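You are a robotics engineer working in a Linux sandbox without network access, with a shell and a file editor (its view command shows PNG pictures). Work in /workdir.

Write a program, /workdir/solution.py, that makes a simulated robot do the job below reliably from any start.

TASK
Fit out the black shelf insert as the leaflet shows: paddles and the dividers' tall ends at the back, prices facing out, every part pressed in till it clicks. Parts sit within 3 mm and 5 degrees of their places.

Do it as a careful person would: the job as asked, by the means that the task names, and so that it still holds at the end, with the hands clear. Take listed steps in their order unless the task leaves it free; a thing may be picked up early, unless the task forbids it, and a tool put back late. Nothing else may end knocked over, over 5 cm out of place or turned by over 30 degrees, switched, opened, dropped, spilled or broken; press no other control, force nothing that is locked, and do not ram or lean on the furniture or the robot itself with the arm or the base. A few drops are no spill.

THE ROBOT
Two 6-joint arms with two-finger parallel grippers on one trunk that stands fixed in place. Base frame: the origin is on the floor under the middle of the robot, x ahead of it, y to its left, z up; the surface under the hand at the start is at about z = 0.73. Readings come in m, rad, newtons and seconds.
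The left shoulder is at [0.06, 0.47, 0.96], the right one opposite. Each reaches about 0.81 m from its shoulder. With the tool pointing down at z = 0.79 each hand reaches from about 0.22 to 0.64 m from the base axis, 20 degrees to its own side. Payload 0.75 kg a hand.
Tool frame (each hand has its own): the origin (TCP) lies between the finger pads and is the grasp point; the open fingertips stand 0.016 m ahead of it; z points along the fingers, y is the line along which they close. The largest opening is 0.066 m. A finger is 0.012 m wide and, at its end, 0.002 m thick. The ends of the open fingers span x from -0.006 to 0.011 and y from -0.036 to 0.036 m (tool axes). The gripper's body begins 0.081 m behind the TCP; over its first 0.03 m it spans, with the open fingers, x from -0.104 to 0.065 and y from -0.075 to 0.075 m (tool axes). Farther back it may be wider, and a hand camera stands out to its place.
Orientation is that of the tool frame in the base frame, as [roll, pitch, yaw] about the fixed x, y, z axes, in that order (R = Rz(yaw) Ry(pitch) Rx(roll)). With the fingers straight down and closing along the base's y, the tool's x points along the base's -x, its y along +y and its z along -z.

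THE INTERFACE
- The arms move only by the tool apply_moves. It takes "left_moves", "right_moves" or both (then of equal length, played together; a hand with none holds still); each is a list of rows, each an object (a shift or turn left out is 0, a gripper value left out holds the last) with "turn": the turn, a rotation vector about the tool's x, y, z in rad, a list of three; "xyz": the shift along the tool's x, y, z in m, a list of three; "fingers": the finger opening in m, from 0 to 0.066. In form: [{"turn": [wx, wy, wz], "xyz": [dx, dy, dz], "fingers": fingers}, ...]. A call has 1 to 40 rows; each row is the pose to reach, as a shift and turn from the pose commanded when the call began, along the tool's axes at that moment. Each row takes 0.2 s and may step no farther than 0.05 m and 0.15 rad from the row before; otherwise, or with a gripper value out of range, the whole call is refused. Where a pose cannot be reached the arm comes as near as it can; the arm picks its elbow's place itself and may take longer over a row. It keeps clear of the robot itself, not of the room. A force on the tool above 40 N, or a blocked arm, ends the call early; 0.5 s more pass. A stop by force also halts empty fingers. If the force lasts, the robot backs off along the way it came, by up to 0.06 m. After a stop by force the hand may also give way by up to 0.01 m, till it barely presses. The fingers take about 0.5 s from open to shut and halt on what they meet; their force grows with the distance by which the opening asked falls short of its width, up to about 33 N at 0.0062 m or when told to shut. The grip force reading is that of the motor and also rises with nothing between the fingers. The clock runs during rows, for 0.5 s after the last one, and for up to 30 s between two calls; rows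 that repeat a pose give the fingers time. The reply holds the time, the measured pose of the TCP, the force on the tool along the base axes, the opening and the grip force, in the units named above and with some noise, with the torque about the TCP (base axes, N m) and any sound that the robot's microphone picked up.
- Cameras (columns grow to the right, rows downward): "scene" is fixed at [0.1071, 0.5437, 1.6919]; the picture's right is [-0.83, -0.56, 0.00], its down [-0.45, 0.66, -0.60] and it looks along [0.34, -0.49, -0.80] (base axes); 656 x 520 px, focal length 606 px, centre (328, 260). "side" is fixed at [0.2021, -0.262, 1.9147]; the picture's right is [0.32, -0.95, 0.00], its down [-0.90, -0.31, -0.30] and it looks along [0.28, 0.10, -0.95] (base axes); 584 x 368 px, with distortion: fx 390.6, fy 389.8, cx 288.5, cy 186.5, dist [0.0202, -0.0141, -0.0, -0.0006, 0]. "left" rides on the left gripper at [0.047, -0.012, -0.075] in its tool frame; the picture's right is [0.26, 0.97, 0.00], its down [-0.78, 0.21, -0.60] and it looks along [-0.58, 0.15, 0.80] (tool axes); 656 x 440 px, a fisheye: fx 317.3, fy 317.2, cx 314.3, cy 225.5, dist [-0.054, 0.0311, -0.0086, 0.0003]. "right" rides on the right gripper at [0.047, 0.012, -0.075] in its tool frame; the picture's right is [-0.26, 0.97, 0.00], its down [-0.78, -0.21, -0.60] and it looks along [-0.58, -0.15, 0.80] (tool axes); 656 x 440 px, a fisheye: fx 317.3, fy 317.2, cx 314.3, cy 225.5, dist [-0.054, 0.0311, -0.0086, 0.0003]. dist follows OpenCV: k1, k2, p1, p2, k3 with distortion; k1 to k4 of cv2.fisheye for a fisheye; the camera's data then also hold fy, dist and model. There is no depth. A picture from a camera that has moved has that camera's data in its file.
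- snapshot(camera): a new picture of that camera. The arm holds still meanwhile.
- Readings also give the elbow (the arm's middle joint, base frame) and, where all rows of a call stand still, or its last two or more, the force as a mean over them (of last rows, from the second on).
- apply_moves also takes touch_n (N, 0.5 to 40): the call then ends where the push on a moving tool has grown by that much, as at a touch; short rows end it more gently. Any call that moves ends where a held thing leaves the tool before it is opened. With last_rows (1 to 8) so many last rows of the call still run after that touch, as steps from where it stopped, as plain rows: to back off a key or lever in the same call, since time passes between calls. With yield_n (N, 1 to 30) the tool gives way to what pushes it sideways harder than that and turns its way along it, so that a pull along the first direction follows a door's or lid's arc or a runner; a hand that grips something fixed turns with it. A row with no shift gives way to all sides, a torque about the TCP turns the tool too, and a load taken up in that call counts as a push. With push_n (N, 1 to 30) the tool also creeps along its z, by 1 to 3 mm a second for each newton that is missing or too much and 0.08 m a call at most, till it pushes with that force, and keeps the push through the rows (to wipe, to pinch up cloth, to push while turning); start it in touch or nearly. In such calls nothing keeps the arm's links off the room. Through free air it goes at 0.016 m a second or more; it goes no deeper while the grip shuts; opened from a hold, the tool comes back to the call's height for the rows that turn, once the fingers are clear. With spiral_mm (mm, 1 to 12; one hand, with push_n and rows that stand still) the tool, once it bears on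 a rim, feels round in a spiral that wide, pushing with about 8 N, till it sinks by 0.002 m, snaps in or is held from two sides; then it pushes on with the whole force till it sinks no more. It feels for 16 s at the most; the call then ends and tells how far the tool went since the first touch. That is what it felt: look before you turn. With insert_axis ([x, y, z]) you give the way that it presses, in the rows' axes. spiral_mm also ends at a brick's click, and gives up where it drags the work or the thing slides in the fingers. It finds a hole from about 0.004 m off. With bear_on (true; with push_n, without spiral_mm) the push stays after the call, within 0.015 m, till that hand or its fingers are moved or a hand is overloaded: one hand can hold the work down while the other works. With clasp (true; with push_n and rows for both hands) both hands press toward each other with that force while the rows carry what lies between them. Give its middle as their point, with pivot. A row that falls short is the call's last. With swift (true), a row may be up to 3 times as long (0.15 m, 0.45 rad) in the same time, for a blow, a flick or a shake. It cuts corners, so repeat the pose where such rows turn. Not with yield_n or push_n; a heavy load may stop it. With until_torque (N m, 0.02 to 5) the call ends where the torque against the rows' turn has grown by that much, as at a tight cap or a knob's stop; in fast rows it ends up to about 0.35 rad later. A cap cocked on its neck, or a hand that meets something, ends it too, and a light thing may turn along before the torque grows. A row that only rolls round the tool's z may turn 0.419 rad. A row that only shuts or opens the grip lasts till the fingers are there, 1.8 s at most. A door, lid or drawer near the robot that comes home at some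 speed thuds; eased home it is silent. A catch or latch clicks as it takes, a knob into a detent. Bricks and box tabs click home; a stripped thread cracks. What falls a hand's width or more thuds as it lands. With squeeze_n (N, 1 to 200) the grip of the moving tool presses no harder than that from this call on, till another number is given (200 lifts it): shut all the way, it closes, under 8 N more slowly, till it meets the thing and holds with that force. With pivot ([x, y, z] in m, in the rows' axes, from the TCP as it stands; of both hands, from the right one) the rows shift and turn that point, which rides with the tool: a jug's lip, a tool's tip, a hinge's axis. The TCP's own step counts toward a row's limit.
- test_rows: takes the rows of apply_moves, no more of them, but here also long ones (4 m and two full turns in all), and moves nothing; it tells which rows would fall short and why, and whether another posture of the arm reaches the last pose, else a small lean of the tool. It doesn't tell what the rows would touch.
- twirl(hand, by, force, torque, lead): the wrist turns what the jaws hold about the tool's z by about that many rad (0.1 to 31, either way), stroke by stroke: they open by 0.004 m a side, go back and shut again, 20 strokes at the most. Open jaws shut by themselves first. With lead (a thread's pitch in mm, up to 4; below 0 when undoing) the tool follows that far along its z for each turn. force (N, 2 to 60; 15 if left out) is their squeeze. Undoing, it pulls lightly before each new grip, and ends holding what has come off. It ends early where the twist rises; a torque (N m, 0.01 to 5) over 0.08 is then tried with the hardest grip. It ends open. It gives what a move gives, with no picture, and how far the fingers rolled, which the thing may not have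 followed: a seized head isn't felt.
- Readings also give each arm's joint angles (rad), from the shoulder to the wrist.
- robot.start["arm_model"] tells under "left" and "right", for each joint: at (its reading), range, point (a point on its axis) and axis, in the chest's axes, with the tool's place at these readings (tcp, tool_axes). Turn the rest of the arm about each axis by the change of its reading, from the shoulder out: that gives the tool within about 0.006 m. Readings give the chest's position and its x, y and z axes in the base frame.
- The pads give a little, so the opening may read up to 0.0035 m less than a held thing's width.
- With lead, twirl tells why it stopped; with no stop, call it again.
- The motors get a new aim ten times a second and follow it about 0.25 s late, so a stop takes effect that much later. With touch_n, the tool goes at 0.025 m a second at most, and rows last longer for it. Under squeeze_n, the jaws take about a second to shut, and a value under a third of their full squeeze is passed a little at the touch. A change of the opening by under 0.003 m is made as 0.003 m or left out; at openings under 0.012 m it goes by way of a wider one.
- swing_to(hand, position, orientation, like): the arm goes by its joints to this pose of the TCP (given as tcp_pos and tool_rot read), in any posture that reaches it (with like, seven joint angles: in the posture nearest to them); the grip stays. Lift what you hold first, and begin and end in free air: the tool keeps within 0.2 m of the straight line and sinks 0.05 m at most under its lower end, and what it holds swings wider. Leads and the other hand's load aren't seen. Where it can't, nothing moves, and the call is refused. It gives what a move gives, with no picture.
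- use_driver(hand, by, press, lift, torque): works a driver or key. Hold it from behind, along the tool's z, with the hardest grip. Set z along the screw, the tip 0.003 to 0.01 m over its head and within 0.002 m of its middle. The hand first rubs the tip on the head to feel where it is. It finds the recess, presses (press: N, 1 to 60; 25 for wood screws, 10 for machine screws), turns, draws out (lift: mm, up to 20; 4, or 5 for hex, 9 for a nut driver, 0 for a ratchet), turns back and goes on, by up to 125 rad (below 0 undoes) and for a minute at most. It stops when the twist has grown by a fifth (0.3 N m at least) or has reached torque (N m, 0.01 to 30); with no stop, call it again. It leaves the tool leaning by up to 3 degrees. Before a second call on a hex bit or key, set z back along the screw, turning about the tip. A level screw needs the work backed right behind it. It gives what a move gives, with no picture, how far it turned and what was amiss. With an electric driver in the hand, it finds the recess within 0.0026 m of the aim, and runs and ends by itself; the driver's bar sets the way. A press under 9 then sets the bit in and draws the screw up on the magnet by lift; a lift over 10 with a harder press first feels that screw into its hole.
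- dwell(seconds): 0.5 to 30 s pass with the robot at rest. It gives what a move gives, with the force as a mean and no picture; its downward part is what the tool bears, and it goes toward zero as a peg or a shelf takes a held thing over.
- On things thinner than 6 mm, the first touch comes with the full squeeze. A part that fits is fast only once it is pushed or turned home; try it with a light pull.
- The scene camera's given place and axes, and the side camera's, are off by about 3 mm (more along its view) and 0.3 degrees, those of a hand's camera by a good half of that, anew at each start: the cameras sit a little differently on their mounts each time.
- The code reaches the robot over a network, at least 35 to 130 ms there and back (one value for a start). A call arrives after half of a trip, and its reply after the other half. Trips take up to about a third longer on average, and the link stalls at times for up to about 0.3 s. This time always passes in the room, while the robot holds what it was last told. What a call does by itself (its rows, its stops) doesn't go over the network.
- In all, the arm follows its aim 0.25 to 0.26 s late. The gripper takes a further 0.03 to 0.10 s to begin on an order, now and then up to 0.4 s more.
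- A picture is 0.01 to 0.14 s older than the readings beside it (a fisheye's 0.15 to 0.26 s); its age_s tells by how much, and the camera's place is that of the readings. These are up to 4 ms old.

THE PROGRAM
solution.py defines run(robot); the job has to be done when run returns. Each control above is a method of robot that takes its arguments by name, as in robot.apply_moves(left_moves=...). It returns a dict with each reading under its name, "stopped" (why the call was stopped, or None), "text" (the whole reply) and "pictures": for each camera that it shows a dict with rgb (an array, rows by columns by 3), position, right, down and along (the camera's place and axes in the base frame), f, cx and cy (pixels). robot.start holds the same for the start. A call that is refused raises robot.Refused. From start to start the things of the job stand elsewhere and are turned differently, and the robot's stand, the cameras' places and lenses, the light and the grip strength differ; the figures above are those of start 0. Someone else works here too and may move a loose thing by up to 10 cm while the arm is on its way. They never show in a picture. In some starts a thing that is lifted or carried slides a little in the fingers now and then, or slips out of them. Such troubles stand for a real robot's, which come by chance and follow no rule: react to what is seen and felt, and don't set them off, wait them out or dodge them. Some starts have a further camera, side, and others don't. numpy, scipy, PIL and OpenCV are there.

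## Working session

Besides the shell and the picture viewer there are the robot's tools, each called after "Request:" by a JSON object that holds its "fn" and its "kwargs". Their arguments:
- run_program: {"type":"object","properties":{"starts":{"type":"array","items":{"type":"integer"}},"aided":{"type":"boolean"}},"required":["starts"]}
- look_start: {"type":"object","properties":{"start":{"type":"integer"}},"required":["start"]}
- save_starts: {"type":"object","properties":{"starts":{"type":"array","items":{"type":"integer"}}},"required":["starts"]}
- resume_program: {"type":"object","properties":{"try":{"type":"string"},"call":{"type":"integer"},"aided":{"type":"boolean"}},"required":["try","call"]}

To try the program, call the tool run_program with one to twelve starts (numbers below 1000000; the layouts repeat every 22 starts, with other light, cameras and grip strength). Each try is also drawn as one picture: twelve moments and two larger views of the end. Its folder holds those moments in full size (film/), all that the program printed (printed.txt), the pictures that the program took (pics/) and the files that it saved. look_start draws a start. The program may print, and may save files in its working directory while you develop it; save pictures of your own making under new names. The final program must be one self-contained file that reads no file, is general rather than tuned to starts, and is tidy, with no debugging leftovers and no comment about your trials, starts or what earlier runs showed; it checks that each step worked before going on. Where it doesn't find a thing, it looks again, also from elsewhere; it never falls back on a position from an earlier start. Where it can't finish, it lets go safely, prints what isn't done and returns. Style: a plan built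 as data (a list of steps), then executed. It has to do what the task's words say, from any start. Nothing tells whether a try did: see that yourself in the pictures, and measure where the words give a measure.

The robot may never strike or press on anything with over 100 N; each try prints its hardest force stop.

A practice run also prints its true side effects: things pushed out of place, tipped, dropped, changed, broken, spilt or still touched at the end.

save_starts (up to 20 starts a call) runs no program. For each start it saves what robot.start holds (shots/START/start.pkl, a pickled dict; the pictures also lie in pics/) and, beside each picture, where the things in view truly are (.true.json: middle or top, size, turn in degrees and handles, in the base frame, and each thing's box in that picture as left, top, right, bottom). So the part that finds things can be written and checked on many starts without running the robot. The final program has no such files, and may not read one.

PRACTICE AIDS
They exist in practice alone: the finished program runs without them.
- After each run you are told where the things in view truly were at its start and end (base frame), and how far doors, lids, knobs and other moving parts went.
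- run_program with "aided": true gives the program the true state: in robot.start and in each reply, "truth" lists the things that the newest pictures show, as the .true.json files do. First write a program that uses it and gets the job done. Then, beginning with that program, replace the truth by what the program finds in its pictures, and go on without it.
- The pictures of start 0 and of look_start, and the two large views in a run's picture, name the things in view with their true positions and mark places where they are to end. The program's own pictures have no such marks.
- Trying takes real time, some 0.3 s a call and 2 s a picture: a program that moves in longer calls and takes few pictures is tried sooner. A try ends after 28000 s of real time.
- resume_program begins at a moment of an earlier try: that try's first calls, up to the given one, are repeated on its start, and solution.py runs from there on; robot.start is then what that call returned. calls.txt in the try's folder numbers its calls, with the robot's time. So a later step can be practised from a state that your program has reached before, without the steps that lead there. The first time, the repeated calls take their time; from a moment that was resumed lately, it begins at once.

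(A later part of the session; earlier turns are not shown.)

```bash
cd /workdir/dev; cat src/d_vision.py src/e_find.py
```

```text
# ---------------------------------------------------------------- seeing

IMAGE_CIRCLE = 1.0
FREE_SIGHT = 5000
EDGE_WEIGHT = 0.25  # per square pixel; the points along one edge err together
ARM_DOT_SIZES = np.r_[np.tile(np.where(FINGER_SKIN[:, Z] > -0.02, 3.2, 6), 2), np.full(len(PALM_SKIN), 12),
                      np.full(sum(map(len, LINK_SKINS)), 30)] * MM
CAMERA_DOUBT = np.array([0.003] * 3 + [0.0006] * 3)
FIXED_CAMERA_DOUBT = np.array([0.006] * 3 + [0.004] * 3)
UNCALIBRATED_DOUBT = np.array([0.06] * 3 + [0.015] * 3)

Edges = namedtuple('Edges', 'points pixels normals contrast')


def sample(image, pixels, how=cv2.INTER_LINEAR):
    """The image's values at these pixels; zero outside it."""
    flat = np.clip(pixels, -9, 9999).reshape(-1, 2).astype(np.float32)
    rows = np.resize(flat, (len(flat) // 1000 + 1, 1000, 2))
    values = cv2.remap(image, rows, None, how).reshape((-1,) + image.shape[2:])
    return values[:len(flat)].reshape(pixels.shape[:-1] + image.shape[2:])


def edge_field(image):
    """The edges' directions as doubled angles, each with a strength that levels off at one."""
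    gx, gy = (np.atleast_3d(cv2.Sobel(image, cv2.CV_32F, *order)) / 8 for order in ((1, 0), (0, 1)))
    xx, yy, xy = (gx * gx).mean(2), (gy * gy).mean(2), (gx * gy).mean(2)
    return np.dstack([xx - yy, 2 * xy]) / (xx + yy + 2.0 ** 2)[..., None]


class View:
    """A picture with its camera's pose, how sure that pose is, and where the arms stand in the way."""

    def __init__(self, picture, frame, doubt, arms, owner=None):
        self.rgb, self.frame = picture['rgb'], frame
        self.certainty = np.diag(doubt ** -2.0)
        self.focal = np.array([picture['f'], picture.get('fy', picture['f'])])
        self.centre = np.array([picture['cx'], picture['cy']])
        self.fisheye = picture.get('model') == 'fisheye'
        self.bend = picture.get('dist', np.zeros(5))
        self.sight = self.sight_past(arms, owner)

    @property
    @functools.lru_cache(6)
    def image(self):
        return cv2.GaussianBlur(16 * np.sqrt(self.rgb.astype(np.float32)), (0, 0), 0.7)

    @functools.lru_cache(10)
    def field(self, blur):
        return cv2.GaussianBlur(edge_field(self.image) * (self.sight > 0)[..., None], (0, 0), blur)

    def placed(self, frame):
        """The same lens and fingers with the camera at another pose."""
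        view = copy.copy(self)
        view.frame = frame
        return view

    def sight_past(self, arms, owner):
        """For each pixel, how many mm one sees before an arm is in the way."""
        sight = np.full(self.rgb.shape[:2], FREE_SIGHT, np.uint16)
        fingers = 2 * len(FINGER_SKIN)
        dots = [np.c_[arm.skin(arm.q), ARM_DOT_SIZES][len(HAND_MARGINS) * (arm is owner):] for arm in arms]
        for *point, size in sorted(np.vstack(dots), key=lambda dot: -length(dot[:3] - self.frame[:3, 3])):
            local = (point - self.frame[:3, 3]) @ self.frame[:3, :3]
            if local[Z] > 0.45 * length(local):
                cv2.circle(sight, self.lens(local).round().astype(int), round(self.focal[0] * size / length(local)),
                           round(length(local) / MM), -1)
        if owner:
            for finger in np.split(moved(inverse(self.frame), owner.skin(owner.q)[:fingers]), 2):
                outline = cv2.convexHull(self.lens(finger[finger[:, Z] > 0.012]).round().astype(np.int32))
                cv2.fillConvexPoly(sight, outline, 0)
                cv2.polylines(sight, [outline], True, 0, 12)
            rows, columns = np.indices(sight.shape)
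            sight[np.hypot(columns - self.centre[0], rows - self.centre[1]) > IMAGE_CIRCLE * self.focal[0]] = 0
        sight[:5] = sight[-5:] = sight[:, :5] = sight[:, -5:] = 0
        return sight

    def lens(self, local):
        k = self.bend
        if self.fisheye:
            radius = np.hypot(local[..., X], local[..., Y]) + 1e-12
            angle = np.minimum(np.arctan2(radius, local[..., Z]), 1.5)
            square = angle * angle
            scale = angle * (1 + square * (k[0] + square * (k[1] + square * (k[2] + square * k[3])))) / radius
            return local[..., :2] * scale[..., None] * self.focal + self.centre
        flat = np.clip(local[..., :2] / np.maximum(local[..., Z:], 1e-3), -1.3, 1.3)
        square = (flat * flat).sum(-1, keepdims=True)
        scale = 1 + square * (k[0] + square * (k[1] + square * k[4])) + 2 * (flat * [k[3], k[2]]).sum(-1, keepdims=True)
        return (flat * scale + square * [k[3], k[2]]) * self.focal + self.centre

    def project(self, points):
        return self.lens(moved(inverse(self.frame), points))

    def sight_at(self, pixels):
        return sample(self.sight, pixels, cv2.INTER_NEAREST) * MM

    def shows(self, points, others=()):
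        eye = self.frame[:3, 3]
        return (self.sight_at(self.project(points)) > length(points - eye) + 0.002) & unhidden(eye, points, others)

    def edges(self, thing, others=(), most=500):
        """The points of the thing's edges that this view shows, and which way the brightness rises across them."""
        shape = thing.shape
        picked = np.nonzero(self.shows(moved(thing.frame, shape.points), [o for o in others if o is not thing]))[0]
        picked = picked[np.random.default_rng(0).permutation(len(picked))[:2 * most]]
        points, tangents = shape.points[picked], shape.tangents[picked]
        eye = moved(inverse(thing.frame), self.frame[:3, 3])
        rays = unit(points - eye)
        across = np.cross(rays, tangents)
        (range_a, normal_a, shade_a), (range_b, normal_b, shade_b) = (
            shape.cast(eye, rays + side * 1.5e-4 * unit(across)) for side in (-1, 1))
        visible = np.abs(np.minimum(range_a, range_b) - length(points - eye)) < 0.0012
        smooth = (np.abs(range_a - range_b) < 0.002) & ((normal_a * normal_b).sum(1) > 0.99) & (shade_a == shade_b)
        keep = np.nonzero(visible & ~smooth & (length(across) > 0.3))[0][:most]
        pixels, ahead, beside = (self.project(moved(thing.frame, (points + 1e-4 * step)[keep]))
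                                 for step in (0, tangents, unit(across)))
        normals = unit(ahead - pixels)[:, ::-1] * [-1, 1]
        normals *= np.sign((normals * (beside - pixels)).sum(1))[:, None]
        contrast = np.where(range_b > 8, 2, shade_b * normal_b[:, Z]) - np.where(range_a > 8, 2, shade_a * normal_a[:, Z])
        return Edges(points[keep], pixels, normals, contrast[keep] * (thing.kind == 'insert'))

    def nearest_edges(self, edges, reach):
        """How many pixels off each point the picture's edge lies, and how clear that edge is."""
        steps = np.arange(-reach - 1, reach + 1.01, 0.5)
        line = edges.pixels[:, None] + steps[:, None] * edges.normals[:, None]
        along = 1.5 * edges.normals[:, None, ::-1] * [1, -1]
        profile = sum(sample(self.image, line + side * along) for side in (-1, 0, 1)) / 3
        slope = profile[:, 2:] - profile[:, :-2]
        strength = np.sqrt((slope * slope).mean(2)) * (edges.contrast[:, None] * slope.sum(2) >= 0)
        before, here, after = strength[:, :-2], strength[:, 1:-1], strength[:, 2:]
        merit = ((here >= before) & (here > after) & (here > 1.5)) * np.sqrt(np.minimum(here, 20))
        merit = merit * np.exp(-0.5 * (steps[2:-2] / (0.6 * reach)) ** 2)
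        best = np.arange(len(merit)), merit.argmax(1)
        before, here, after = before[best], here[best], after[best]
        offsets = steps[2:-2][best[1]] + 0.25 * (before - after) / np.minimum(before - 2 * here + after, -1e-6)
        return offsets * (merit[best] > 0), (merit[best] > 0) * np.minimum(here / 5, 1)

    def pixel_rates(self, points, normals):
        """How the points move across their edges with a turn and shift in the camera's frame."""
        local = moved(inverse(self.frame), points)
        pixels = self.lens(local)
        rates = np.stack([((self.lens(local + 1e-5 * axis) - pixels) * normals).sum(1) / 1e-5 for axis in np.eye(3)], 1)
        return np.hstack([np.cross(local, rates), rates])


def picture_frame(picture):
    axes = np.array([picture['right'], picture['down'], picture['along']]).T
    return pose(Rotation.from_matrix(axes).as_matrix(), picture['position'])


def unhidden(eye, points, things):
    clear, ranges = np.ones(len(points), bool), length(points - eye)
    rays = unit(points - eye)
    for thing in things:
        passing = clear & (length(np.cross(rays, thing.middle - eye)) < length(thing.shape.high - thing.shape.middle))
        if passing.any():
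            clear[passing] = thing.cast(eye, rays[passing])[0] > ranges[passing] - 0.001
    return clear


def carry(frame):
    """The matrix that takes a turn and shift given in this frame into the frame it stands in."""
    turn = frame[:3, :3]
    return np.block([[turn, np.zeros((3, 3))], [np.cross(frame[:3, 3], turn.T).T, turn]])


def search(thing, views, others, changes, blur, count=1):
    """The best of these changes of the thing's pose, as poses that are not alike; edges may be off by the blur."""
    frames, scores = changes @ thing.frame, np.zeros(len(changes))
    for view in views:
        edges = view.edges(thing, others, most=int(np.clip(9e5 / len(frames), 60, 200)))
        nx, ny = edges.normals.T
        pixels = np.clip(round(2 * blur * view.focal[0] / length(thing.middle - view.frame[:3, 3])) / 2, 1, 4)
        for some in np.array_split(np.arange(len(frames)), len(frames) // 500 + 1):
            found = sample(view.field(pixels), view.lens(moved(inverse(view.frame) @ frames[some], edges.points)))
            scores[some] += pixels * (found * np.stack([nx * nx - ny * ny, 2 * nx * ny], 1)).sum((1, 2))
    corners, best = moved(frames, box(*zip(thing.shape.low, thing.shape.high))), []
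    for _ in range(count):
        best.append(scores.argmax())
        scores[length(corners - corners[best[-1]]).max(1) < 0.005] = -np.inf
    return list(frames[best])


def changes_about(frame, **ranges):
    """A grid of changes of pose in this frame's axes; each range is a half width and a step."""
    axes = [np.arange(-round(half / step), round(half / step) + 1) * step
            for half, step in (ranges.get(name, (0, 1)) for name in ('roll', 'pitch', 'yaw', 'x', 'y', 'z'))]
    return frame @ from_twist(np.stack(np.meshgrid(*axes), -1).reshape(-1, 6)) @ inverse(frame)


def align(thing, views, others, frame, doubt, expected=None, reaches=(5, 5, 3, 3, 2, 2)):
    """Fits the thing's edges to the pictures, and lets each camera give a little as well.

    The pose is held to the expected one by the doubt, a turn and shift in the given frame.
    Returns the cameras' fitted poses and how much the pictures tell about each.
    """
    expected = thing.frame if expected is None else expected
    state = np.zeros((len(views) + 1, 6))
    state[0] = to_twist(inverse(frame) @ thing.frame @ inverse(expected) @ frame)
    cameras = [view.frame for view in views]
    prior = block_diag(np.diag(np.asarray(doubt) ** -2.0), *[view.certainty for view in views])
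    for reach in reaches:
        rates, offsets, weights = [], [], []
        for i, view in enumerate(views):
            view.frame = cameras[i] @ from_twist(state[i + 1])
            edges = view.edges(thing, others)
            offset, clearness = view.nearest_edges(edges, reach)
            rate = np.zeros((len(offset),) + state.shape)
            rate[:, i + 1] = -view.pixel_rates(moved(thing.frame, edges.points), edges.normals)
            rate[:, 0] = -rate[:, i + 1] @ carry(inverse(view.frame) @ frame)
            view.frame = cameras[i]
            rates.append(rate.reshape(len(offset), state.size))
            offsets.append(offset)
            weights.append(clearness * EDGE_WEIGHT)
        rates, offsets, weights = np.vstack(rates), np.concatenate(offsets), np.concatenate(weights)
        step = np.zeros(state.size)
        for _ in range(4):
            weighted = rates.T * (weights / (1 + ((offsets - rates @ step) / (0.3 * reach)) ** 2))
            step = np.linalg.solve(weighted @ rates + prior, weighted @ offsets - prior @ state.ravel())
        state += step.reshape(state.shape)
        thing.frame = frame @ from_twist(state[0]) @ inverse(frame) @ expected
    told = (weighted @ rates).reshape(state.shape * 2)
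    return [(camera @ from_twist(state[i + 1]), told[i + 1, :, i + 1]) for i, camera in enumerate(cameras)]


def agreement(thing, views, others):
    """The share of the thing's visible edge points that the pictures bear out, and their number."""
    found, count = 0.0, 0
    for view in views:
        edges = view.edges(thing, others)
        nx, ny = edges.normals.T
        offsets, clearness = view.nearest_edges(edges, 3)
        field = sample(view.field(0.8), edges.pixels + offsets[:, None] * edges.normals)
        along = (unit(field) * np.stack([nx * nx - ny * ny, 2 * nx * ny], 1)).sum(1) > 0.7
        found += (np.sqrt(clearness) * along * np.clip(2.2 - np.abs(offsets), 0, 1)).sum()
        count += len(offsets)
    return found / (count + 10), count


def pin(view, insert, others):
    """Corrects the view's pose by the insert, as far as it shows."""
    if len(view.edges(insert, others).points) > 40:
        (view.frame, told), = align(Thing('insert', insert.frame), [view], [o for o in others if o is not insert],
                                    insert.frame, [1e-6] * 6, reaches=(4, 3, 2, 2))
        view.certainty = view.certainty + told
# ---------------------------------------------------------------- finding things in pictures

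DOWNS = {'track': [(0, 0, -1), (0, 1, 0.1), (0, -1, 0.1), (-0.4, 0, 1)], 'divider': [(0, 0, -1), (0, 1, 0.3), (0, -1, 0.3)],
         'stop': [(0, 0, -1), (1, 0, 0.3), (-1, 0, 0.3)], 'tag': [(0, 0, -1), (1, 0, 0), (-1, 0, 0)], 'rack': [(0, 0, -1)]}
RESTS = {kind: [SHAPES[kind].resting(down) for down in downs] for kind, downs in DOWNS.items()}
PROPPED = {kind: [pose(rot(axis, turn * DEG), half * UP) @ shift(-SHAPES[kind].middle) for turn in (-90, 90)]
           for kind, axis, half in (('divider', X, 0.01), ('stop', Y, 0.0085))}  # with the plate's edge on something low
COLOURS = ('pale', 'dark', 'red', 'brown', 'yellow', 'green', 'blue')
PAINTS = {'track': ['blue'], 'divider': ['pale'], 'stop': ['pale'], 'tag': ['red', 'yellow', 'green'], 'rack': ['brown']}
LYING_DOUBT = [0.035, 0.035, 0.3, 0.02, 0.02, 0.002]
CELL, LEVEL = 0.003, 0.004
SWEEP_RIM = 46  # cells, to hold half of the longest thing


def balanced(view, points):
    """The view's red, green and blue at these points, as shares of its white."""
    bright = view.rgb[view.sight == FREE_SIGHT][::7].astype(np.float32)
    white = np.median(bright[bright.min(1) >= np.percentile(bright.min(1), 70)], 0)
    return (sample(view.rgb, view.project(points)) / white).astype(np.float32)


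def colours(view, points):
    """The index in COLOURS of what the view shows at these points."""
    rgb = balanced(view, points)
    hue, saturation, value = cv2.cvtColor(rgb.reshape(-1, 1, 3), cv2.COLOR_RGB2HSV).reshape(-1, 3).T
    tint = np.array([2, 3, 4, 5, 6, 2])[np.digitize(hue, [15, 39, 75, 175, 290])]
    plain = (saturation < 0.3) | (saturation * value < 0.08)
    return np.where(plain, value < 0.42, tint).reshape(points.shape[:-1])


def colour_shares(views, points, others=()):
    seen = np.concatenate([colours(view, points)[view.shows(points, others)] for view in views])
    return dict(zip(COLOURS, np.bincount(seen, minlength=len(COLOURS)) / max(len(seen), 1)))


def best_views(thing, views, others, count):
    """The views that show most of the thing, and largest."""
    points = moved(thing.frame, thing.shape.points[::len(thing.shape.points) // 40])
    others = [other for other in others if other is not thing]
    worth = np.array([view.shows(points, others).mean() ** 2 * view.focal[0] / length(thing.middle - view.frame[:3, 3])
                      for view in views])
    return [views[i] for i in np.argsort(-worth)[:count] if worth[i] > 0.15 * worth.max()]


def level_at(thing):
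    """A level frame at the thing's middle."""
    return shift(thing.middle)


def settled(part, table):
    """The part's frame, laid exactly on the table if it very nearly rests there."""
    for rest in RESTS[part.kind]:
        turn = part.frame[:3, :3] @ rest[:3, :3].T
        frame = pose(rot(Z, np.arctan2(turn[Y, X], turn[X, X])), np.r_[part.middle[:2], table]) @ rest
        if turn[Z, Z] > np.cos(3 * DEG) and abs(moved(frame, part.shape.middle)[Z] - part.middle[Z]) < 0.004:
            return frame
    return part.frame


class Sweep:
    """The edges and colours that the views agree on, level by level above a patch of the table."""

    def __init__(self, views, low, high, table):
        counts = np.ceil((np.asarray(high) - low) / CELL).astype(int)
        self.corner = np.r_[low, table]
        cells = np.dstack(list(np.indices(counts) + 0.5) + [np.zeros(counts)]) * CELL + self.corner
        self.cells, self.edges = cells, np.zeros((16, 2, *counts), np.float32)
        self.paints = np.zeros((len(COLOURS), *counts), np.float32)
        weights = np.full((16, 1, *counts), 0.6, np.float32)
        for view in views:
            grey = cv2.GaussianBlur(view.image.min(2), (0, 0), 0.5)
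            for level in range(16):
                points = cells + level * LEVEL * UP
                pixels, ranges = view.project(points).astype(np.float32), length(points - view.frame[:3, 3])
                weight = (view.sight_at(pixels) > ranges) / (1 + (ranges / view.focal[0] / 0.0013) ** 2)
                weight = cv2.erode(np.float32(weight), None)
                field = edge_field(cv2.remap(grey, cv2.resize(pixels, None, fx=2, fy=2), None, cv2.INTER_LINEAR))
                self.edges[level] += np.moveaxis(cv2.resize(field, counts[::-1], interpolation=cv2.INTER_AREA), 2, 0) * weight
                weights[level] += weight
                if level == 2:
                    self.paints += (colours(view, points) == np.arange(len(COLOURS))[:, None, None]) * weight
        self.edges = np.pad(self.edges / weights, [(0, 0)] * 2 + [(SWEEP_RIM, SWEEP_RIM)] * 2)
        self.paints /= weights[2]

    def guesses(self, kind, rest, allowed, count):
        """The likeliest poses of a thing that rests this way, with its middle over an allowed cell."""
        shape = SHAPES[kind]
        points, tangents = moved(rest, shape.points), shape.tangents @ rest[:3, :3].T
        skyward = [shape.cast(moved(inverse(rest), eye), unit(points - eye) @ rest[:3, :3])[0] > length(points - eye) - 0.001
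                   for eye in np.array([[0.2, 0.1, 0.4], [-0.1, 0.2, 0.4], [-0.2, -0.1, 0.4], [0.1, -0.2, 0.4]])]
        weights = np.mean(skyward, 0) * (np.abs(tangents[:, Z]) < 0.6)
        picked = np.nonzero(weights > 0.3)[0]
        picked = picked[np.linspace(0, len(picked) - 1, 70).astype(int)]
        points, tangents, weights = points[picked], tangents[picked], weights[picked] / weights[picked].sum()
        levels = np.clip(np.round(points[:, Z] / LEVEL).astype(int), 0, 15)
        rows, columns = allowed.shape
        yaws = np.arange(0, 360, 4 if length(shape.high - shape.low) > 0.1 else 8) * DEG
        scores = np.zeros((len(yaws), rows, columns), np.float32)
        for yaw, score in zip(yaws, scores):
            starts = np.round((points @ rot(Z, yaw).T)[:, :2] / CELL).astype(int) + SWEEP_RIM
            angles = 2 * (yaw + np.arctan2(tangents[:, Y], tangents[:, X]))
            for (i, j), level, angle, weight in zip(starts, levels, angles, weights):
                patch = self.edges[level, :, i:i + rows, j:j + columns]
                score += float(weight * np.cos(angle)) * patch[0] - float(weight * np.sin(angle)) * patch[1]
        scores *= allowed
        found = []
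        for _ in range(count):
            k, i, j = np.unravel_index(scores.argmax(), scores.shape)
            if scores[k, i, j] < 0.06:
                break
            found.append((scores[k, i, j], pose(rot(Z, yaws[k]), self.cells[i, j]) @ rest))
            scores[np.cos(yaws - yaws[k]) > 0.7, max(i - 7, 0):i + 8, max(j - 7, 0):j + 8] = 0
        return found


def overlap(first, second):
    """Whether two things would stand in each other, or are one and the same."""
    for a, b in ((first, second), (second, first)):
        gaps = a.distance(moved(b.frame, b.shape.points), 0.003)
        if (gaps < 0.003).mean() > 0.5 or gaps.min() < -0.0013 and (gaps < 0.0015).sum() > 12:
            return True
    return False


def painted_right(thing, views, others):
    """Whether the thing has its kind's colour in the pictures; a tag's colour is noted."""
    inside = thing.shape.points[::4]
    inside = inside + 0.003 * unit(thing.shape.middle - inside)
    shares = colour_shares(views, moved(thing.frame, inside), [other for other in others if other is not thing])
    colour = max(PAINTS[thing.kind], key=shares.get)
    if thing.kind == 'tag':
        thing.colour = colour
    return shares[colour] > (0.8 if colour == 'pale' else 0.3)


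def detect(kind, count, sweep, views, known):
    """Up to so many things of this kind among the known ones."""
    paint = sum(sweep.paints[COLOURS.index(colour)] for colour in PAINTS[kind])
    allowed = paint > 0.3 if 'pale' in PAINTS[kind] else cv2.dilate(np.uint8(paint > 0.3), np.ones((15, 15))) > 0
    for thing in known:
        allowed &= thing.distance(sweep.cells + 0.01 * UP, 0.01) > 0.005
    rests = RESTS[kind] + PROPPED.get(kind, [])
    rests = rests[:2] + rests[3:4] if kind in ('stop', 'tag') else rests
    guesses = [guess for rest in rests for guess in sweep.guesses(kind, rest, allowed, 4 * count + 4)]
    candidates = []
    guesses = [(score, Thing(kind, frame)) for score, frame in sorted(guesses, key=lambda guess: -guess[0])[:10 * count + 14]]
    guesses = [(score, thing, best_views(thing, views, known, 4)) for score, thing in guesses]
    for score, thing, near in sorted(guesses, key=lambda guess: sorted(map(views.index, guess[2]))):
        if near and not any(overlap(thing, other) for other in known):
            changes = changes_about(level_at(thing), yaw=(6 * DEG, 2 * DEG), x=(0.006, 0.002), y=(0.006, 0.002))
            thing.frame, = search(thing, near, known, changes, 0.001)
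            align(thing, near, known, level_at(thing), LYING_DOUBT, reaches=(3, 3, 2, 2))
            share, seen = agreement(thing, near, known)
            thing.share=(round(float(score),2),round(float(share),2),seen)
            if seen > 60 and painted_right(thing, near, known):
                candidates.append((share + score, share, thing))
    found = []
    for _, share, thing in sorted(candidates, key=lambda candidate: -candidate[0]):
        if share > 0.4 and len(found) < count and not any(overlap(thing, other) for other in found + known):
            found.append(thing)
    print(kind,[c[2].share[:2]+(c[2] in found,) for c in sorted(candidates, key=lambda candidate: -candidate[0])[:12]])
    return found


def still_there(thing, views, others):
    """Whether the views bear a known thing out, or do not show it; its pose is corrected by them."""
    near = best_views(thing, views, others, 4)
    if not near or agreement(thing, near, others)[1] < 60:
        return True
    align(thing, near, others, level_at(thing), LYING_DOUBT, reaches=(3, 3, 2, 2))
    return agreement(thing, near, others)[0] > 0.4


def racked_tags(rack, views, known):
    """The tags that stand in the rack's slots."""
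    found = []
    for slot in RACK_SLOTS:
        tag = Thing('tag', rack.frame @ shift(np.array([0, slot, RACK_FLOOR]) * MM))
        near = best_views(tag, views, known, 4)
        if near:
            align(tag, near, known, tag.frame, [0.02, 0.05, 0.05, 0.002, 0.002, 0.002], reaches=(4, 3, 2, 2))
            if agreement(tag, near, known)[0] > 0.35 and painted_right(tag, near, known):
                found.append(tag)
    return found


def face_label(tag, views, others):
    """Turns the tag's frame round if its price label shows on the side that is taken for its back."""
    plain = []
    for side in (-1, 1):
        face = np.array([(3.6 * side, y, z) for y in range(-18, 19, 3) for z in range(15, 27, 2)]) * MM
        facing = [view for view in views if unit(moved(inverse(tag.frame), view.frame[:3, 3]))[X] * side > 0.3]
        shares = colour_shares(facing, moved(tag.frame, face), others) if facing else {}
        plain.append(shares[tag.colour] if sum(shares.values()) else 0.6)
    if plain[0] > plain[1]:
        tag.frame = tag.frame @ pose(rot(Z, np.pi))


def find_leaflet(views, insert, table):
    """The leaflet, which stands behind the insert and faces the robot; None if the views do not show it."""
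    leaflet = Thing('leaflet', pose(position=[0.14, 0, table - insert.frame[Z, 3]]))
    leaflet.frame = insert.frame @ leaflet.frame
    near = best_views(leaflet, views, [insert], 4)
    changes = changes_about(leaflet.frame, yaw=(20 * DEG, 4 * DEG), x=(0.06, 0.006), y=(0.2, 0.006))
    leaflet.frame, = search(leaflet, near, [insert], changes, 0.003)
    near = best_views(leaflet, views, [insert], 5)
    changes = changes_about(leaflet.frame, yaw=(5 * DEG, DEG), x=(0.012, 0.002), y=(0.012, 0.002))
    leaflet.frame, = search(leaflet, near, [insert], changes, 0.0012)
    align(leaflet, near, [insert], leaflet.frame, [0.005, 0.02, 0.1, 0.02, 0.02, 0.003])
    print('leaflet',agreement(leaflet, near, [insert]),to_twist(leaflet.frame))
    return leaflet if agreement(leaflet, near, [insert])[0] > 0.35 else None


def read_tag_order(leaflet, views, others):
    """The tags' colours from the left lane to the right, as the leaflet's view from above has them; None if unclear."""
    redness = []
    for lane in LEAFLET_LANES:
        bar = np.array([(-0.5, lane + y, LEAFLET_TAG_ROW + z) for y in range(-9, 10, 3) for z in np.arange(-3, 3.1)])
        points = moved(leaflet.frame, bar @ rot(Y, LEAFLET_LEAN).T * MM)
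        seen = np.vstack([balanced(view, points)[view.shows(points, others)] for view in views])
        if len(seen) < len(points):
            return None
        red, green, blue = seen[np.ptp(seen, axis=1) >= np.percentile(np.ptp(seen, axis=1), 70)].mean(0)
        redness.append(np.arctan2(red - green, (red + green) / 2 - blue))
    print('redness', np.round(redness, 2))
    if np.diff(np.sort(redness)).min() < 0.3:
        return None
    return [PAINTS['tag'][rank] for rank in np.argsort(np.argsort(redness)[::-1])]
```

```bash
cd /workdir/dev; cat src/f_room.py src/g_plan.py
```

```text
# ---------------------------------------------------------------- finding room to move and to look

DOWN = np.diag([-1.0, 1.0, -1.0])
WORK_SPACE = np.array([[-1.0, -0.6], [0.92, 0.68]])
STAND = Shape([box((-300, 200), (-620, 620), (0, 840))]
              + [box((-30, 150), (y - 90, y + 90), (800, 1020)) for y in (-470, 470)], step=500)
TRAVEL_MARGIN = 0.012
APPROACH = 0.04
TABLE_EDGES = np.array([[-0.35, -0.59], [0.3, 0.6]])  # as seen from the insert
PARTS = ('track', 'divider', 'stop', 'tag')


class Room:
    """All that is known to stand around, and the ways through it."""

    def __init__(self, arms):
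        self.arms, self.things = arms, []
        self.insert = None
        self.random = np.random.default_rng(0)

    @property
    def table(self):
        return self.insert.frame[Z, 3] - INSERT_HEIGHT * MM

    def all_of(self, kind):
        return [thing for thing in self.things if thing.kind == kind]

    def holder(self, part):
        return next((arm for arm in self.arms if arm.held and arm.held.part is part), None)

    def other(self, arm):
        return self.arms[arm is self.arms[0]]

    def around(self, arm, but=(), with_other=True):
        """What the arm has to keep clear of."""
        things = [thing for thing in self.things if thing not in but and not (arm.held and thing is arm.held.part)]
        return things + (self.other(arm).bodies() if with_other else [])

    def gaps(self, points, things, limit=0.05):
        """How far points are from the table, the walls and these things."""
        gaps = np.minimum(points[..., Z] - self.table,
                          np.minimum(points[..., :2] - WORK_SPACE[0], WORK_SPACE[1] - points[..., :2]).min(-1))
        flat = points.reshape(-1, 3)
        low, high = flat.min(0) - limit, flat.max(0) + limit
        for thing in things:
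            corners = moved(thing.frame, thing.shape.corners)
            if (corners.min(0) < high).all() and (corners.max(0) > low).all():
                gaps = np.minimum(gaps, thing.distance(points, limit))
        return np.minimum(gaps, limit)

    def clearance(self, arm, qs, things, gap=None, load=None, limit=0.05):
        """For each posture, the room left around the arm and the points that it carries."""
        qs = np.atleast_2d(qs)
        skin, count = arm.skin(qs, gap), len(HAND_MARGINS)
        hand = skin[:, :count]
        room = (self.gaps(hand, things + [Thing('stand', np.eye(4), STAND)], limit) - HAND_MARGINS).min(1)
        room = np.minimum(room, self.gaps(skin[:, count:], things, limit + 0.012).min(1) - 0.012)
        palm = moved(inverse(arm.base @ links(qs)[1]), hand[:, -len(PALM_SKIN):])
        room = np.where(LINKS[1].distance(palm, 0.01).min(1) < 0.004, -1, room)
        if load is not None:
            load = moved(arm.tool(qs), load)
            over_table = load[..., X].mean(1) - self.insert.frame[X, 3] - TABLE_EDGES[0, X] - 0.04
            room = np.minimum(room, np.minimum(self.gaps(load, things, limit).min(1), over_table))
        return room

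    def home(self, arm):
        return arm.solve(pose(DOWN, [0.3, 0.44 * arm.side, 1.0]))

    def route(self, arm, goal, gap=None):
        """A free path of postures to the goal with a speed for each leg, or None."""
        things, load = self.around(arm), arm.load()
        gap = arm.gap if gap is None else gap

        def room(qs):
            return self.clearance(arm, qs, things, gap, load)

        ends = np.array([arm.q, goal])
        raised = np.vstack([ends - [0, lift, -fold, 0, 0, 0] for lift, fold in ((0.12, 0), (0.3, 0), (0.35, 0.3))])
        unbent = np.minimum(raised, np.where(np.arange(6) == 4, 1.1, np.inf))  # so that the palm rolls past the forearm
        nodes = [ends, [self.home(arm)], raised, unbent, arm.solve(arm.tool(ends) @ shift(-0.06 * UP))]
        nudges = np.vstack([np.outer([0.03, 0.06, 0.1], UP), self.random.normal(0.04 * UP, 0.02, (12, 3))])
        nodes += [arm.solve(shift(nudge) @ arm.tool(ends)) for nudge in nudges]
        shares = self.random.random((40, 1))
        nodes.append(ends[0] * shares + ends[1] * (1 - shares) + [0, -0.25, 0.15, 0, 0, 0]
                     + self.random.normal(size=(40, 6)) * [0.25, 0.2, 0.3, 0.4, 0.3, 0.6])
        nodes = np.vstack(nodes)
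        nodes = nodes[(joint_room(nodes) > min(joint_room(ends).min(), 0) - 1e-6) | (np.arange(len(nodes)) < 2)]
        need = np.minimum(room(nodes) - 0.002, TRAVEL_MARGIN)
        keep = (need == TRAVEL_MARGIN) | (np.arange(len(nodes)) < 2)
        nodes, need = nodes[keep], need[keep]
        steps = length((nodes[:, None] - nodes) * [0.6, 0.6, 0.4, 0.15, 0.2, 0.1]) + 0.03
        costs = steps + 3 * bool(arm.held) * np.maximum(arm.tool(nodes)[:, Z, 3] - self.table - 0.12, 0)
        legs = {}
        while True:
            total, before = dijkstra(costs, indices=0, return_predecessors=True)
            if np.isinf(total[1]):
                return None
            order = [1]
            while order[0]:
                order.insert(0, before[order[0]])
            for a, b in zip(order, order[1:]):
                if (a, b) not in legs:
                    qs = np.linspace(nodes[a], nodes[b], int(steps[a, b] / 0.012) + 2)
                    left = room(qs)
                    if left.min() < min(need[a], need[b]):
                        costs[a, b] = costs[b, a] = np.inf
                        break
                    legs[a, b] = qs[1:], np.clip(4.5 * np.minimum(left[1:], left[:-1]), 0.04, 0.2)
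            else:
                return tuple(np.concatenate(part) for part in zip(*(legs[leg] for leg in zip(order, order[1:]))))

    def way_out(self, arm):
        """The short straight path that frees the hand best from a tight place."""
        tool = arm.tool()
        ways = np.vstack([UP, -tool[:3, Z], unit(UP - tool[:3, Y] * tool[Z, Y]), unit(self.random.normal(UP, 0.7, (25, 3)))])
        paths = [arm.line(shift(APPROACH * way) @ tool) for way in ways]
        paths = [path for path in paths if joint_room(path).min() > min(joint_room(arm.q), 0) - 0.03]
        paths.append(np.linspace(arm.q, arm.q - [0, 0.08, 0, 0, 0, 0], 5)[1:])
        rooms = [self.clearance(arm, np.linspace(arm.q, path[-1], 13)[1:], self.around(arm), load=arm.load()) for path in paths]
        return paths[np.argmin([np.exp(-room / 0.003).sum() for room in rooms])]

    def vantages(self, arm, points, distance, lens, earlier, hiding, wander):
        """Postures from which the hand's camera shows the points well and adds most to earlier views, best first."""
        count = 6000
        targets = points[self.random.integers(len(points), size=count)]
        if length(points - points.mean(0)).max() < 0.1:
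            targets = points.mean(0)
        looks = (rot(Z, self.random.uniform(-np.pi, np.pi, count)) @ rot(Y, np.arccos(self.random.uniform(-1, -0.55, count)))
                 @ rot(Z, self.random.uniform(-np.pi, np.pi, count)))
        eyes = targets - looks[..., Z] * distance * self.random.uniform(0.8, 1.3, (count, 1))
        cameras = pose(looks @ rot(X, -self.random.uniform(0, 0.45, count)), eyes)
        qs = arm.solve(cameras @ inverse(arm.camera))
        usable = np.nonzero((joint_room(qs) > 0.05) & (qs[:, 2] > 0.75))[0][:500]
        qs, cameras, eyes = qs[usable], cameras[usable], eyes[usable]
        local = moved(inverse(cameras), points)
        worth = (lens.sight_at(lens.lens(local)) > 1) * np.minimum(distance / length(local), 1.1) ** 1.5
        for view in earlier:
            rays = points - view.frame[:3, 3]
            novelty = 0.2 + 0.55 * np.minimum(length(unit(points - eyes[:, None]) - unit(rays)), 1)
            worth *= np.where(view.shows(points) & (length(rays) < 1.7 * distance), novelty, 1)
        bonus = np.exp(wander * np.abs(qs - arm.q).sum(1))
        things, found = self.around(arm), []
        raised = [Thing('arm', shift(APPROACH * UP) @ body.frame, body.shape) for body in self.other(arm).bodies()]
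        for i in np.argsort(-worth.sum(1) * bonus):
            if self.clearance(arm, qs[i], things + raised, OPEN)[0] > 0.02:
                seen = unhidden(eyes[i], points, [thing for thing in things if thing not in hiding])
                found.append(((worth[i] * seen).sum() * bonus[i], i))
                if len(found) == 14:
                    break
        return [qs[i] for merit, i in sorted(found, reverse=True) if merit > 0]
# ---------------------------------------------------------------- planning grips and regrips

# A pinch closes along an axis of the part. The pads start at one of its points and are drawn back along
# `out` until the fingers clear the part, and also the table if the part lies on the side given as `rest`.
Pinch = namedtuple('Pinch', 'axis width cost out rest points')
PINCHES = {
    'track': [Pinch(Y, 40, 0.3, (0, 0, 1), 0, [(x, 0, 5) for x in (-55, -40, -25, -10, 10)]),
              Pinch(Y, 38, 0.3, (0, 0, 1), None, [(44.1, 0, 45.5)]),
              Pinch(Z, 6, 0.0, (-1, 0, 0), None, [(-64, 0, 3)])]
    + [pinch for side in (1, -1) for pinch in (
        Pinch(X, 5.2, 0.0, (0, side, 1), None, [(44.1, 12 * side, 50.5)]),
        Pinch(Z, 6, 0.0, (0, side, 0), None, [(x, 10 * side, 3) for x in (-55, -20, 15)]))],
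    'divider': [Pinch(Y, 4, 0.0, (-0.5, 0, 1), None, [(-56, 0, 28), (-41, 0, 38), (-24, 0, 47)]),
                Pinch(Y, 4, 0.0, (0, 0, 1), None, [(0, 0, 47), (30, 0, 47)]),
                Pinch(Y, 4, 0.0, (1, 0, 1), None, [(62, 0, 47)])]
    + [Pinch(Z, 4, 0.2, (0, side, 0), None, [(x, 6 * side, 2) for x in (-50, -20, 10, 45)]) for side in (1, -1)],
    'stop': [Pinch(X, 3.5, 0.0, (0, 0, 1), None, [(0, y, 41) for y in (-17, 0, 17)]),
             Pinch(Y, 58, 0.4, (0, 0, 1), None, [(0, 0, 43)])]
    + [pinch for side in (1, -1) for pinch in (
        Pinch(Y, 58, 0.4, (-side, 0, 0), 1.5 - side / 2, [(0, 0, 18), (0, 0, 24)]),
        Pinch(Z, 9, 0.3, (side, 0, 0), None, [(5 * side, y, 4.5) for y in (-8, 8)]))],
    'tag': [Pinch(X, 7, 0.0, (0, 0, 1), None, [(0, y, 29) for y in (-17, 0, 17)]),
            Pinch(Y, 58, 0.4, (0, 0, 1), None, [(0, 0, 29)])]
    + [pinch for side in (1, -1) for pinch in (
        Pinch(Y, 58, 0.4, (-side, 0, 0), 1.5 - side / 2, [(0, 0, 22)]),
        Pinch(Z, 38, 0.4, (-side, 0, 0), 1.5 - side / 2, [(0, y, 19) for y in (-17, 17)]))],
}
PAD_DOTS = np.array([(x, 0, z) for x in np.arange(-2.8, 10) for z in np.arange(2.5, 16)]) * MM
TIP_ROOM = 1.2 * MM
NARROW_SPREAD = 0.006
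PUT_COST, PASS_COST = 2.0, 3.0

Grip = namedtuple('Grip', 'hand width cost')  # hand is the tool's pose in the part's frame
Move = namedtuple('Move', 'action arm frame grip')  # take, put, pass or fit, with the part at this frame


def opening(width, spread=0.016):
    return min(width + spread, OPEN)


@functools.lru_cache(None)
def grips(kind):
    shape, found = SHAPES[kind], []
    for pinch in PINCHES[kind]:
        out, width = unit(np.array(pinch.out, float)), pinch.width * MM
        skin = np.vstack([hand_skin(width + 2.2 * TIP_ROOM), hand_skin(opening(width))])
        for point, lean, side in itertools.product(pinch.points, np.arange(-60, 61, 7.5) * DEG, (1, -1)):
            y, z = side * np.eye(3)[pinch.axis], -rot(pinch.axis, lean) @ out
            hand = pose(np.c_[np.cross(y, z), y, z], np.array(point) * MM) @ shift(-PAD)
            for _ in range(12):
                points = moved(hand, skin)
                room = shape.distance(points, 0.003).min()
                if pinch.rest is not None:
                    room = min(room, moved(RESTS[kind][int(pinch.rest)], points)[:, Z].min())
                if room > 0.97 * TIP_ROOM:
                    break
                hand = shift((TIP_ROOM - room) * out) @ hand
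            area = min((shape.distance(moved(hand, PAD_DOTS + [0, face * width / 2, 0]), 0.001) < 1e-4).sum() for face in (1, -1))
            if room > 0.97 * TIP_ROOM and area >= 14:
                lever = length(moved(hand, PAD) - shape.middle)
                found.append(Grip(hand, width, pinch.cost + (8 + 200 * lever) / area))
    return found


def backed_off(tool, distance, in_air=False):
    """The tool drawn away from a grip along its pads: backward in the air, else upward."""
    across = tool[..., :3, Y]
    return shift(distance * (-tool[..., :3, Z] if in_air else unit(UP - across * across[..., Z:]))) @ tool


def strain(room):
    """A cost that grows as a joint comes near its end."""
    return np.where(room > 0, 1.5 * np.exp(-np.abs(room) / 0.07), np.inf)


def tightness(room):
    """A cost that grows as the room around the hand shrinks."""
    return np.where(room > 0, 0.7 * np.exp(-np.abs(room) / 0.003) + 0.3 * np.exp(-np.abs(room) / 0.015), np.inf)


def shared_costs(costs):
    """From each hold's costs at the stations: for each pair of holds, about the least sum at one station."""
    weights = (np.exp(-20.0 * some.astype(float)) for some in np.array_split(costs, 8, 1))
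    with np.errstate(divide='ignore'):
        return np.float32(np.log(sum(some @ some.T for some in weights))) / -20


class Planner:
    """Finds the cheapest chain of grips from where a part is to its seat, by way of the table or from hand to hand."""

    def __init__(self, room):
        self.room = room
        self.failures = []  # arms and tool poses at which a move went wrong

    def grudge(self, arm, tool):
        """A cost for coming near to where a move went wrong."""
        spans = [apart(tool, failed) for other, failed in self.failures if other is arm]
        return sum(0.6 * np.exp(-(distance / 0.04) ** 2 - (angle / 0.35) ** 2) for distance, angle in spans)

    @contextlib.contextmanager
    def trying(self, arm, tool):
        """Keeps this pose among the failures unless what is done there ends well."""
        self.failures.append((arm, tool))
        yield
        self.failures.pop()

    @functools.lru_cache(1)
    def stations(self, kind):
        """Poses of a part on the table and poses in the air between the hands."""
        front = self.room.insert.frame[X, 3] + SHAPES['insert'].low[X]
        spots = [pose(rot(Z, yaw * DEG), [front + x, y, self.room.table]) @ rest for rest in RESTS[kind][:3]
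                 for x in (-0.11, -0.06, 0, 0.07) for y in np.arange(-0.42, 0.43, 0.06) for yaw in range(0, 360, 15)]
        middles = self.room.random.uniform([front - 0.1, -0.05, 0.11], [front - 0.06, 0.05, 0.16], (2000, 3))
        meetings = pose(Rotation.random(len(middles), 0).as_matrix(), middles + self.room.table * UP)
        return np.array(spots), meetings @ shift(-SHAPES[kind].middle)

    def rough_costs(self, arm, grip, frames, in_air):
        """What the joints' ranges and the table alone make of this grip with the part at these frames."""
        tools, costs = frames @ grip.hand, np.full(len(frames), np.inf)
        lowest = (tools[:, Z, :3] @ hand_shape(round(opening(grip.width) / MM)).corners.T + tools[:, Z, 3:]).min(1)
        fit = lowest > self.room.table + (0.05 if in_air else 0.0007)
        fit &= tools[:, Z, Z] < 0.3 if in_air else np.abs(tools[:, Z, Y]) < 0.35
        ends = tools[fit], backed_off(tools[fit], APPROACH, in_air)
        costs[fit] = strain(np.minimum(*(joint_room(arm.solve(end)) for end in ends)))
        return costs

    def cost(self, arm, grip, part, frame, in_air=False, extra=(), spread=0.016, reserve=0.0, slack=0.0):
        """The cost of coming to this grip, or of leaving it, with the part at this frame."""
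        frame = shift(slack * UP) @ frame
        cost = self.rough_costs(arm, grip, frame[None], in_air)[0]
        if np.isinf(cost):
            return cost
        qs = arm.solve(np.array([backed_off(frame @ grip.hand, share * APPROACH, in_air) for share in (0, 0.3, 0.6, 1)]))
        cost += 60 * max(reserve - joint_room(qs[0]), 0) + self.grudge(arm, frame @ grip.hand)
        things = [thing for thing in self.room.things if thing is not part] + list(extra)
        room = self.room.clearance(arm, qs, things, opening(grip.width, spread), limit=0.03).min()
        own = Thing(part.kind, frame).distance(moved(arm.tool(qs), hand_skin(opening(grip.width))), 0.002).min()
        return cost + tightness(room + slack if own > 0.5 * TIP_ROOM else 0)

    @functools.lru_cache(1)
    def tables(self, kind):
        """For every arm and grip: the rough costs at the stations, and the cost of meeting every other grip."""
        holds = list(itertools.product(self.room.arms, grips(kind)))
        meetings = np.float32([self.meeting_costs(grip, kind) for grip in grips(kind)])
        never = np.full_like(meetings, np.inf)
        return (*(np.array([np.float16(self.rough_costs(arm, grip, frames, in_air)) for arm, grip in holds])
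                  for frames, in_air in zip(self.stations(kind), (False, True))),
                np.block([[never, meetings], [meetings, never]]))

    @functools.lru_cache(1)
    def open_hands(self, kind):
        return np.array([moved(grip.hand, hand_skin(opening(grip.width))[::7]) for grip in grips(kind)])

    def meeting_costs(self, grip, kind):
        hand = Thing('arm', grip.hand, hand_shape(round(opening(grip.width) / MM)))
        return 3 * tightness(hand.distance(self.open_hands(kind), 0.04).min(1) - 0.01)

    def grounded(self, part):
        """The part's frame, set right on the table if it was measured a little above or below it."""
        height = moved(part.frame, part.shape.corners)[:, Z].min() - self.room.table
        return shift(-height * (height < 0.005) * UP) @ part.frame

    def crowding(self, part, spots):
        """The cost of setting the part down at these spots, by how near other things are."""
        points = moved(spots, part.shape.points[::len(part.shape.points) // 25]) * [1, 1, 0] + (self.room.table + 0.006) * UP
        things = [thing for thing in self.room.things if thing is not part]
        room = np.min([thing.distance(points, 0.08).min(1) for thing in things], 0)
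        return np.where(room > 0.02, np.exp(-np.abs(room - 0.02) / 0.02), np.inf) + 0.5 * np.abs(spots[:, Y, 3] - part.middle[Y])

    def way_down(self, arm):
        """A move that leaves the held part on a free spot, as low as its grip allows; None if there is none."""
        part, grip, _ = arm.held
        spots, middle = self.stations(part.kind)[0], shift(part.shape.middle)
        frames = spots @ middle @ from_twist(self.room.random.normal(size=(len(spots), 6)) * np.repeat([0.4, 0], 3)) @ inverse(middle)
        hand = moved(grip.hand, hand_shape(round(opening(grip.width) / MM)).corners)
        lowest = np.minimum(moved(frames, part.shape.corners)[..., Z].min(1), moved(frames, hand)[..., Z].min(1) - 0.006)
        frames = shift(np.outer(self.room.table - lowest, UP)) @ frames
        costs = self.rough_costs(arm, grip, frames, False) + self.crowding(part, frames) + 50 * moved(frames, middle[:3, 3])[:, Z]
        return next((Move('put', arm, frame, grip) for frame in frames[np.argsort(costs)[:60]]
                     if np.isfinite(self.cost(arm, grip, part, frame))), None)

    def plan(self, part, seats):
        """The cost and the moves that bring the part to one of these frames; no moves if there is no way."""
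        holds = list(itertools.product(self.room.arms, grips(part.kind)))
        holder = self.room.holder(part)
        if holder:
            holds.append((holder, holder.held.grip))
            first = np.r_[np.full(len(holds) - 1, np.inf), 0]
        else:
            frame = self.grounded(part)
            first = np.array([self.cost(arm, grip, part, frame) + grip.cost for arm, grip in holds])
        last = np.array([[self.cost(arm, grip, part, seat, spread=NARROW_SPREAD, reserve=0.05) for seat in seats] for arm, grip in holds])
        if np.isinf(first.min() + last.min()):
            return np.inf, []
        if (first + last.min(1)).min() < first.min() + last.min() + PUT_COST:
            chain, moves = [np.argmin(first + last.min(1))], []
            cost = (first + last.min(1)).min()
        else:
            cost, chain, moves = self.regrips(part, holds, first, last.min(1))
            if not chain:
                return np.inf, []
        take = [] if holder else [Move('take', holds[chain[0]][0], part.frame, holds[chain[0]][1])]
        return cost, take + moves + [Move('fit', holds[chain[-1]][0], seats[last[chain[-1]].argmin()], holds[chain[-1]][1])]

    def regrips(self, part, holds, first, last):
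        """Searches the chains of holds by their rough costs, and checks the best one's links until one stands."""
        spots, meetings = self.stations(part.kind)
        on_table, in_air, pairs = self.tables(part.kind)
        if len(holds) > len(pairs):
            arm, grip = holds[-1]
            on_table = np.vstack([on_table, np.float16(self.rough_costs(arm, grip, spots, False))])
            in_air = np.vstack([in_air, np.float16(self.rough_costs(arm, grip, meetings, True))])
            pairs = np.pad(pairs, (0, 1), constant_values=np.inf)
            pairs[-1, :-1] = np.where([other is arm for other, _ in holds[:-1]], np.inf, np.tile(self.meeting_costs(grip, part.kind), 2))
        on_table = on_table + np.float16(self.crowding(part, spots) / 2)
        links = np.stack([shared_costs(on_table) + PUT_COST, shared_costs(in_air) + PASS_COST + pairs], -1)
        links += np.float32([grip.cost for _, grip in holds])[:, None]
        checked = {}
        for _ in range(150):
            cheapest, totals, befores = np.minimum(links[..., 0], links[..., 1]), [np.float32(first)], []
            for _ in range(3):
                sums = totals[-1][:, None] + cheapest
                befores.append(sums.argmin(0))
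                totals.append(sums.min(0))
            totals = np.array(totals) + last
            if np.isinf(totals.min()):
                break
            depth, end = np.unravel_index(totals.argmin(), totals.shape)
            chain = [end]
            for before in befores[:depth][::-1]:
                chain.insert(0, before[chain[0]])
            keys = [(a, b, links[a, b].argmin()) for a, b in zip(chain, chain[1:])]
            extra = 0
            for a, b, airborne in set(keys) - set(checked):
                frames, costs = (meetings, in_air) if airborne else (spots, on_table)
                rise, checked[a, b, airborne] = self.check_link(part, holds[a], holds[b], frames, np.float32(costs[a]) + costs[b], airborne)
                links[a, b, airborne] += rise
                extra += rise
            if extra < 0.7:
                return totals.min() + extra, chain, [move for key in keys for move in checked[key]]
        return np.inf, [], []

    def check_link(self, part, giver, taker, frames, rough, in_air):
        """How much dearer than thought the best station is for this change of grip, and its moves."""
        best, frame = np.inf, None
        for i in np.argsort(rough)[:10]:
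            if rough[i] < best - 0.2:
                cost = rough[i]
                for (arm, grip), (other, other_grip) in ((giver, taker), (taker, giver)):
                    if np.isfinite(cost):
                        bodies = other.bodies(other.solve(frames[i] @ other_grip.hand))[:2] if in_air else []
                        cost += self.cost(arm, grip, part, frames[i], in_air, bodies) - self.rough_costs(arm, grip, frames[i:i + 1], in_air)[0]
                if cost < best:
                    best, frame = cost, frames[i]
        moves = [Move('hold_out' if in_air else 'put', giver[0], frame, giver[1]),
                 Move('take_over' if in_air else 'take', taker[0], frame, taker[1])]
        return max(best - rough.min() - 1.0, 0), moves
```

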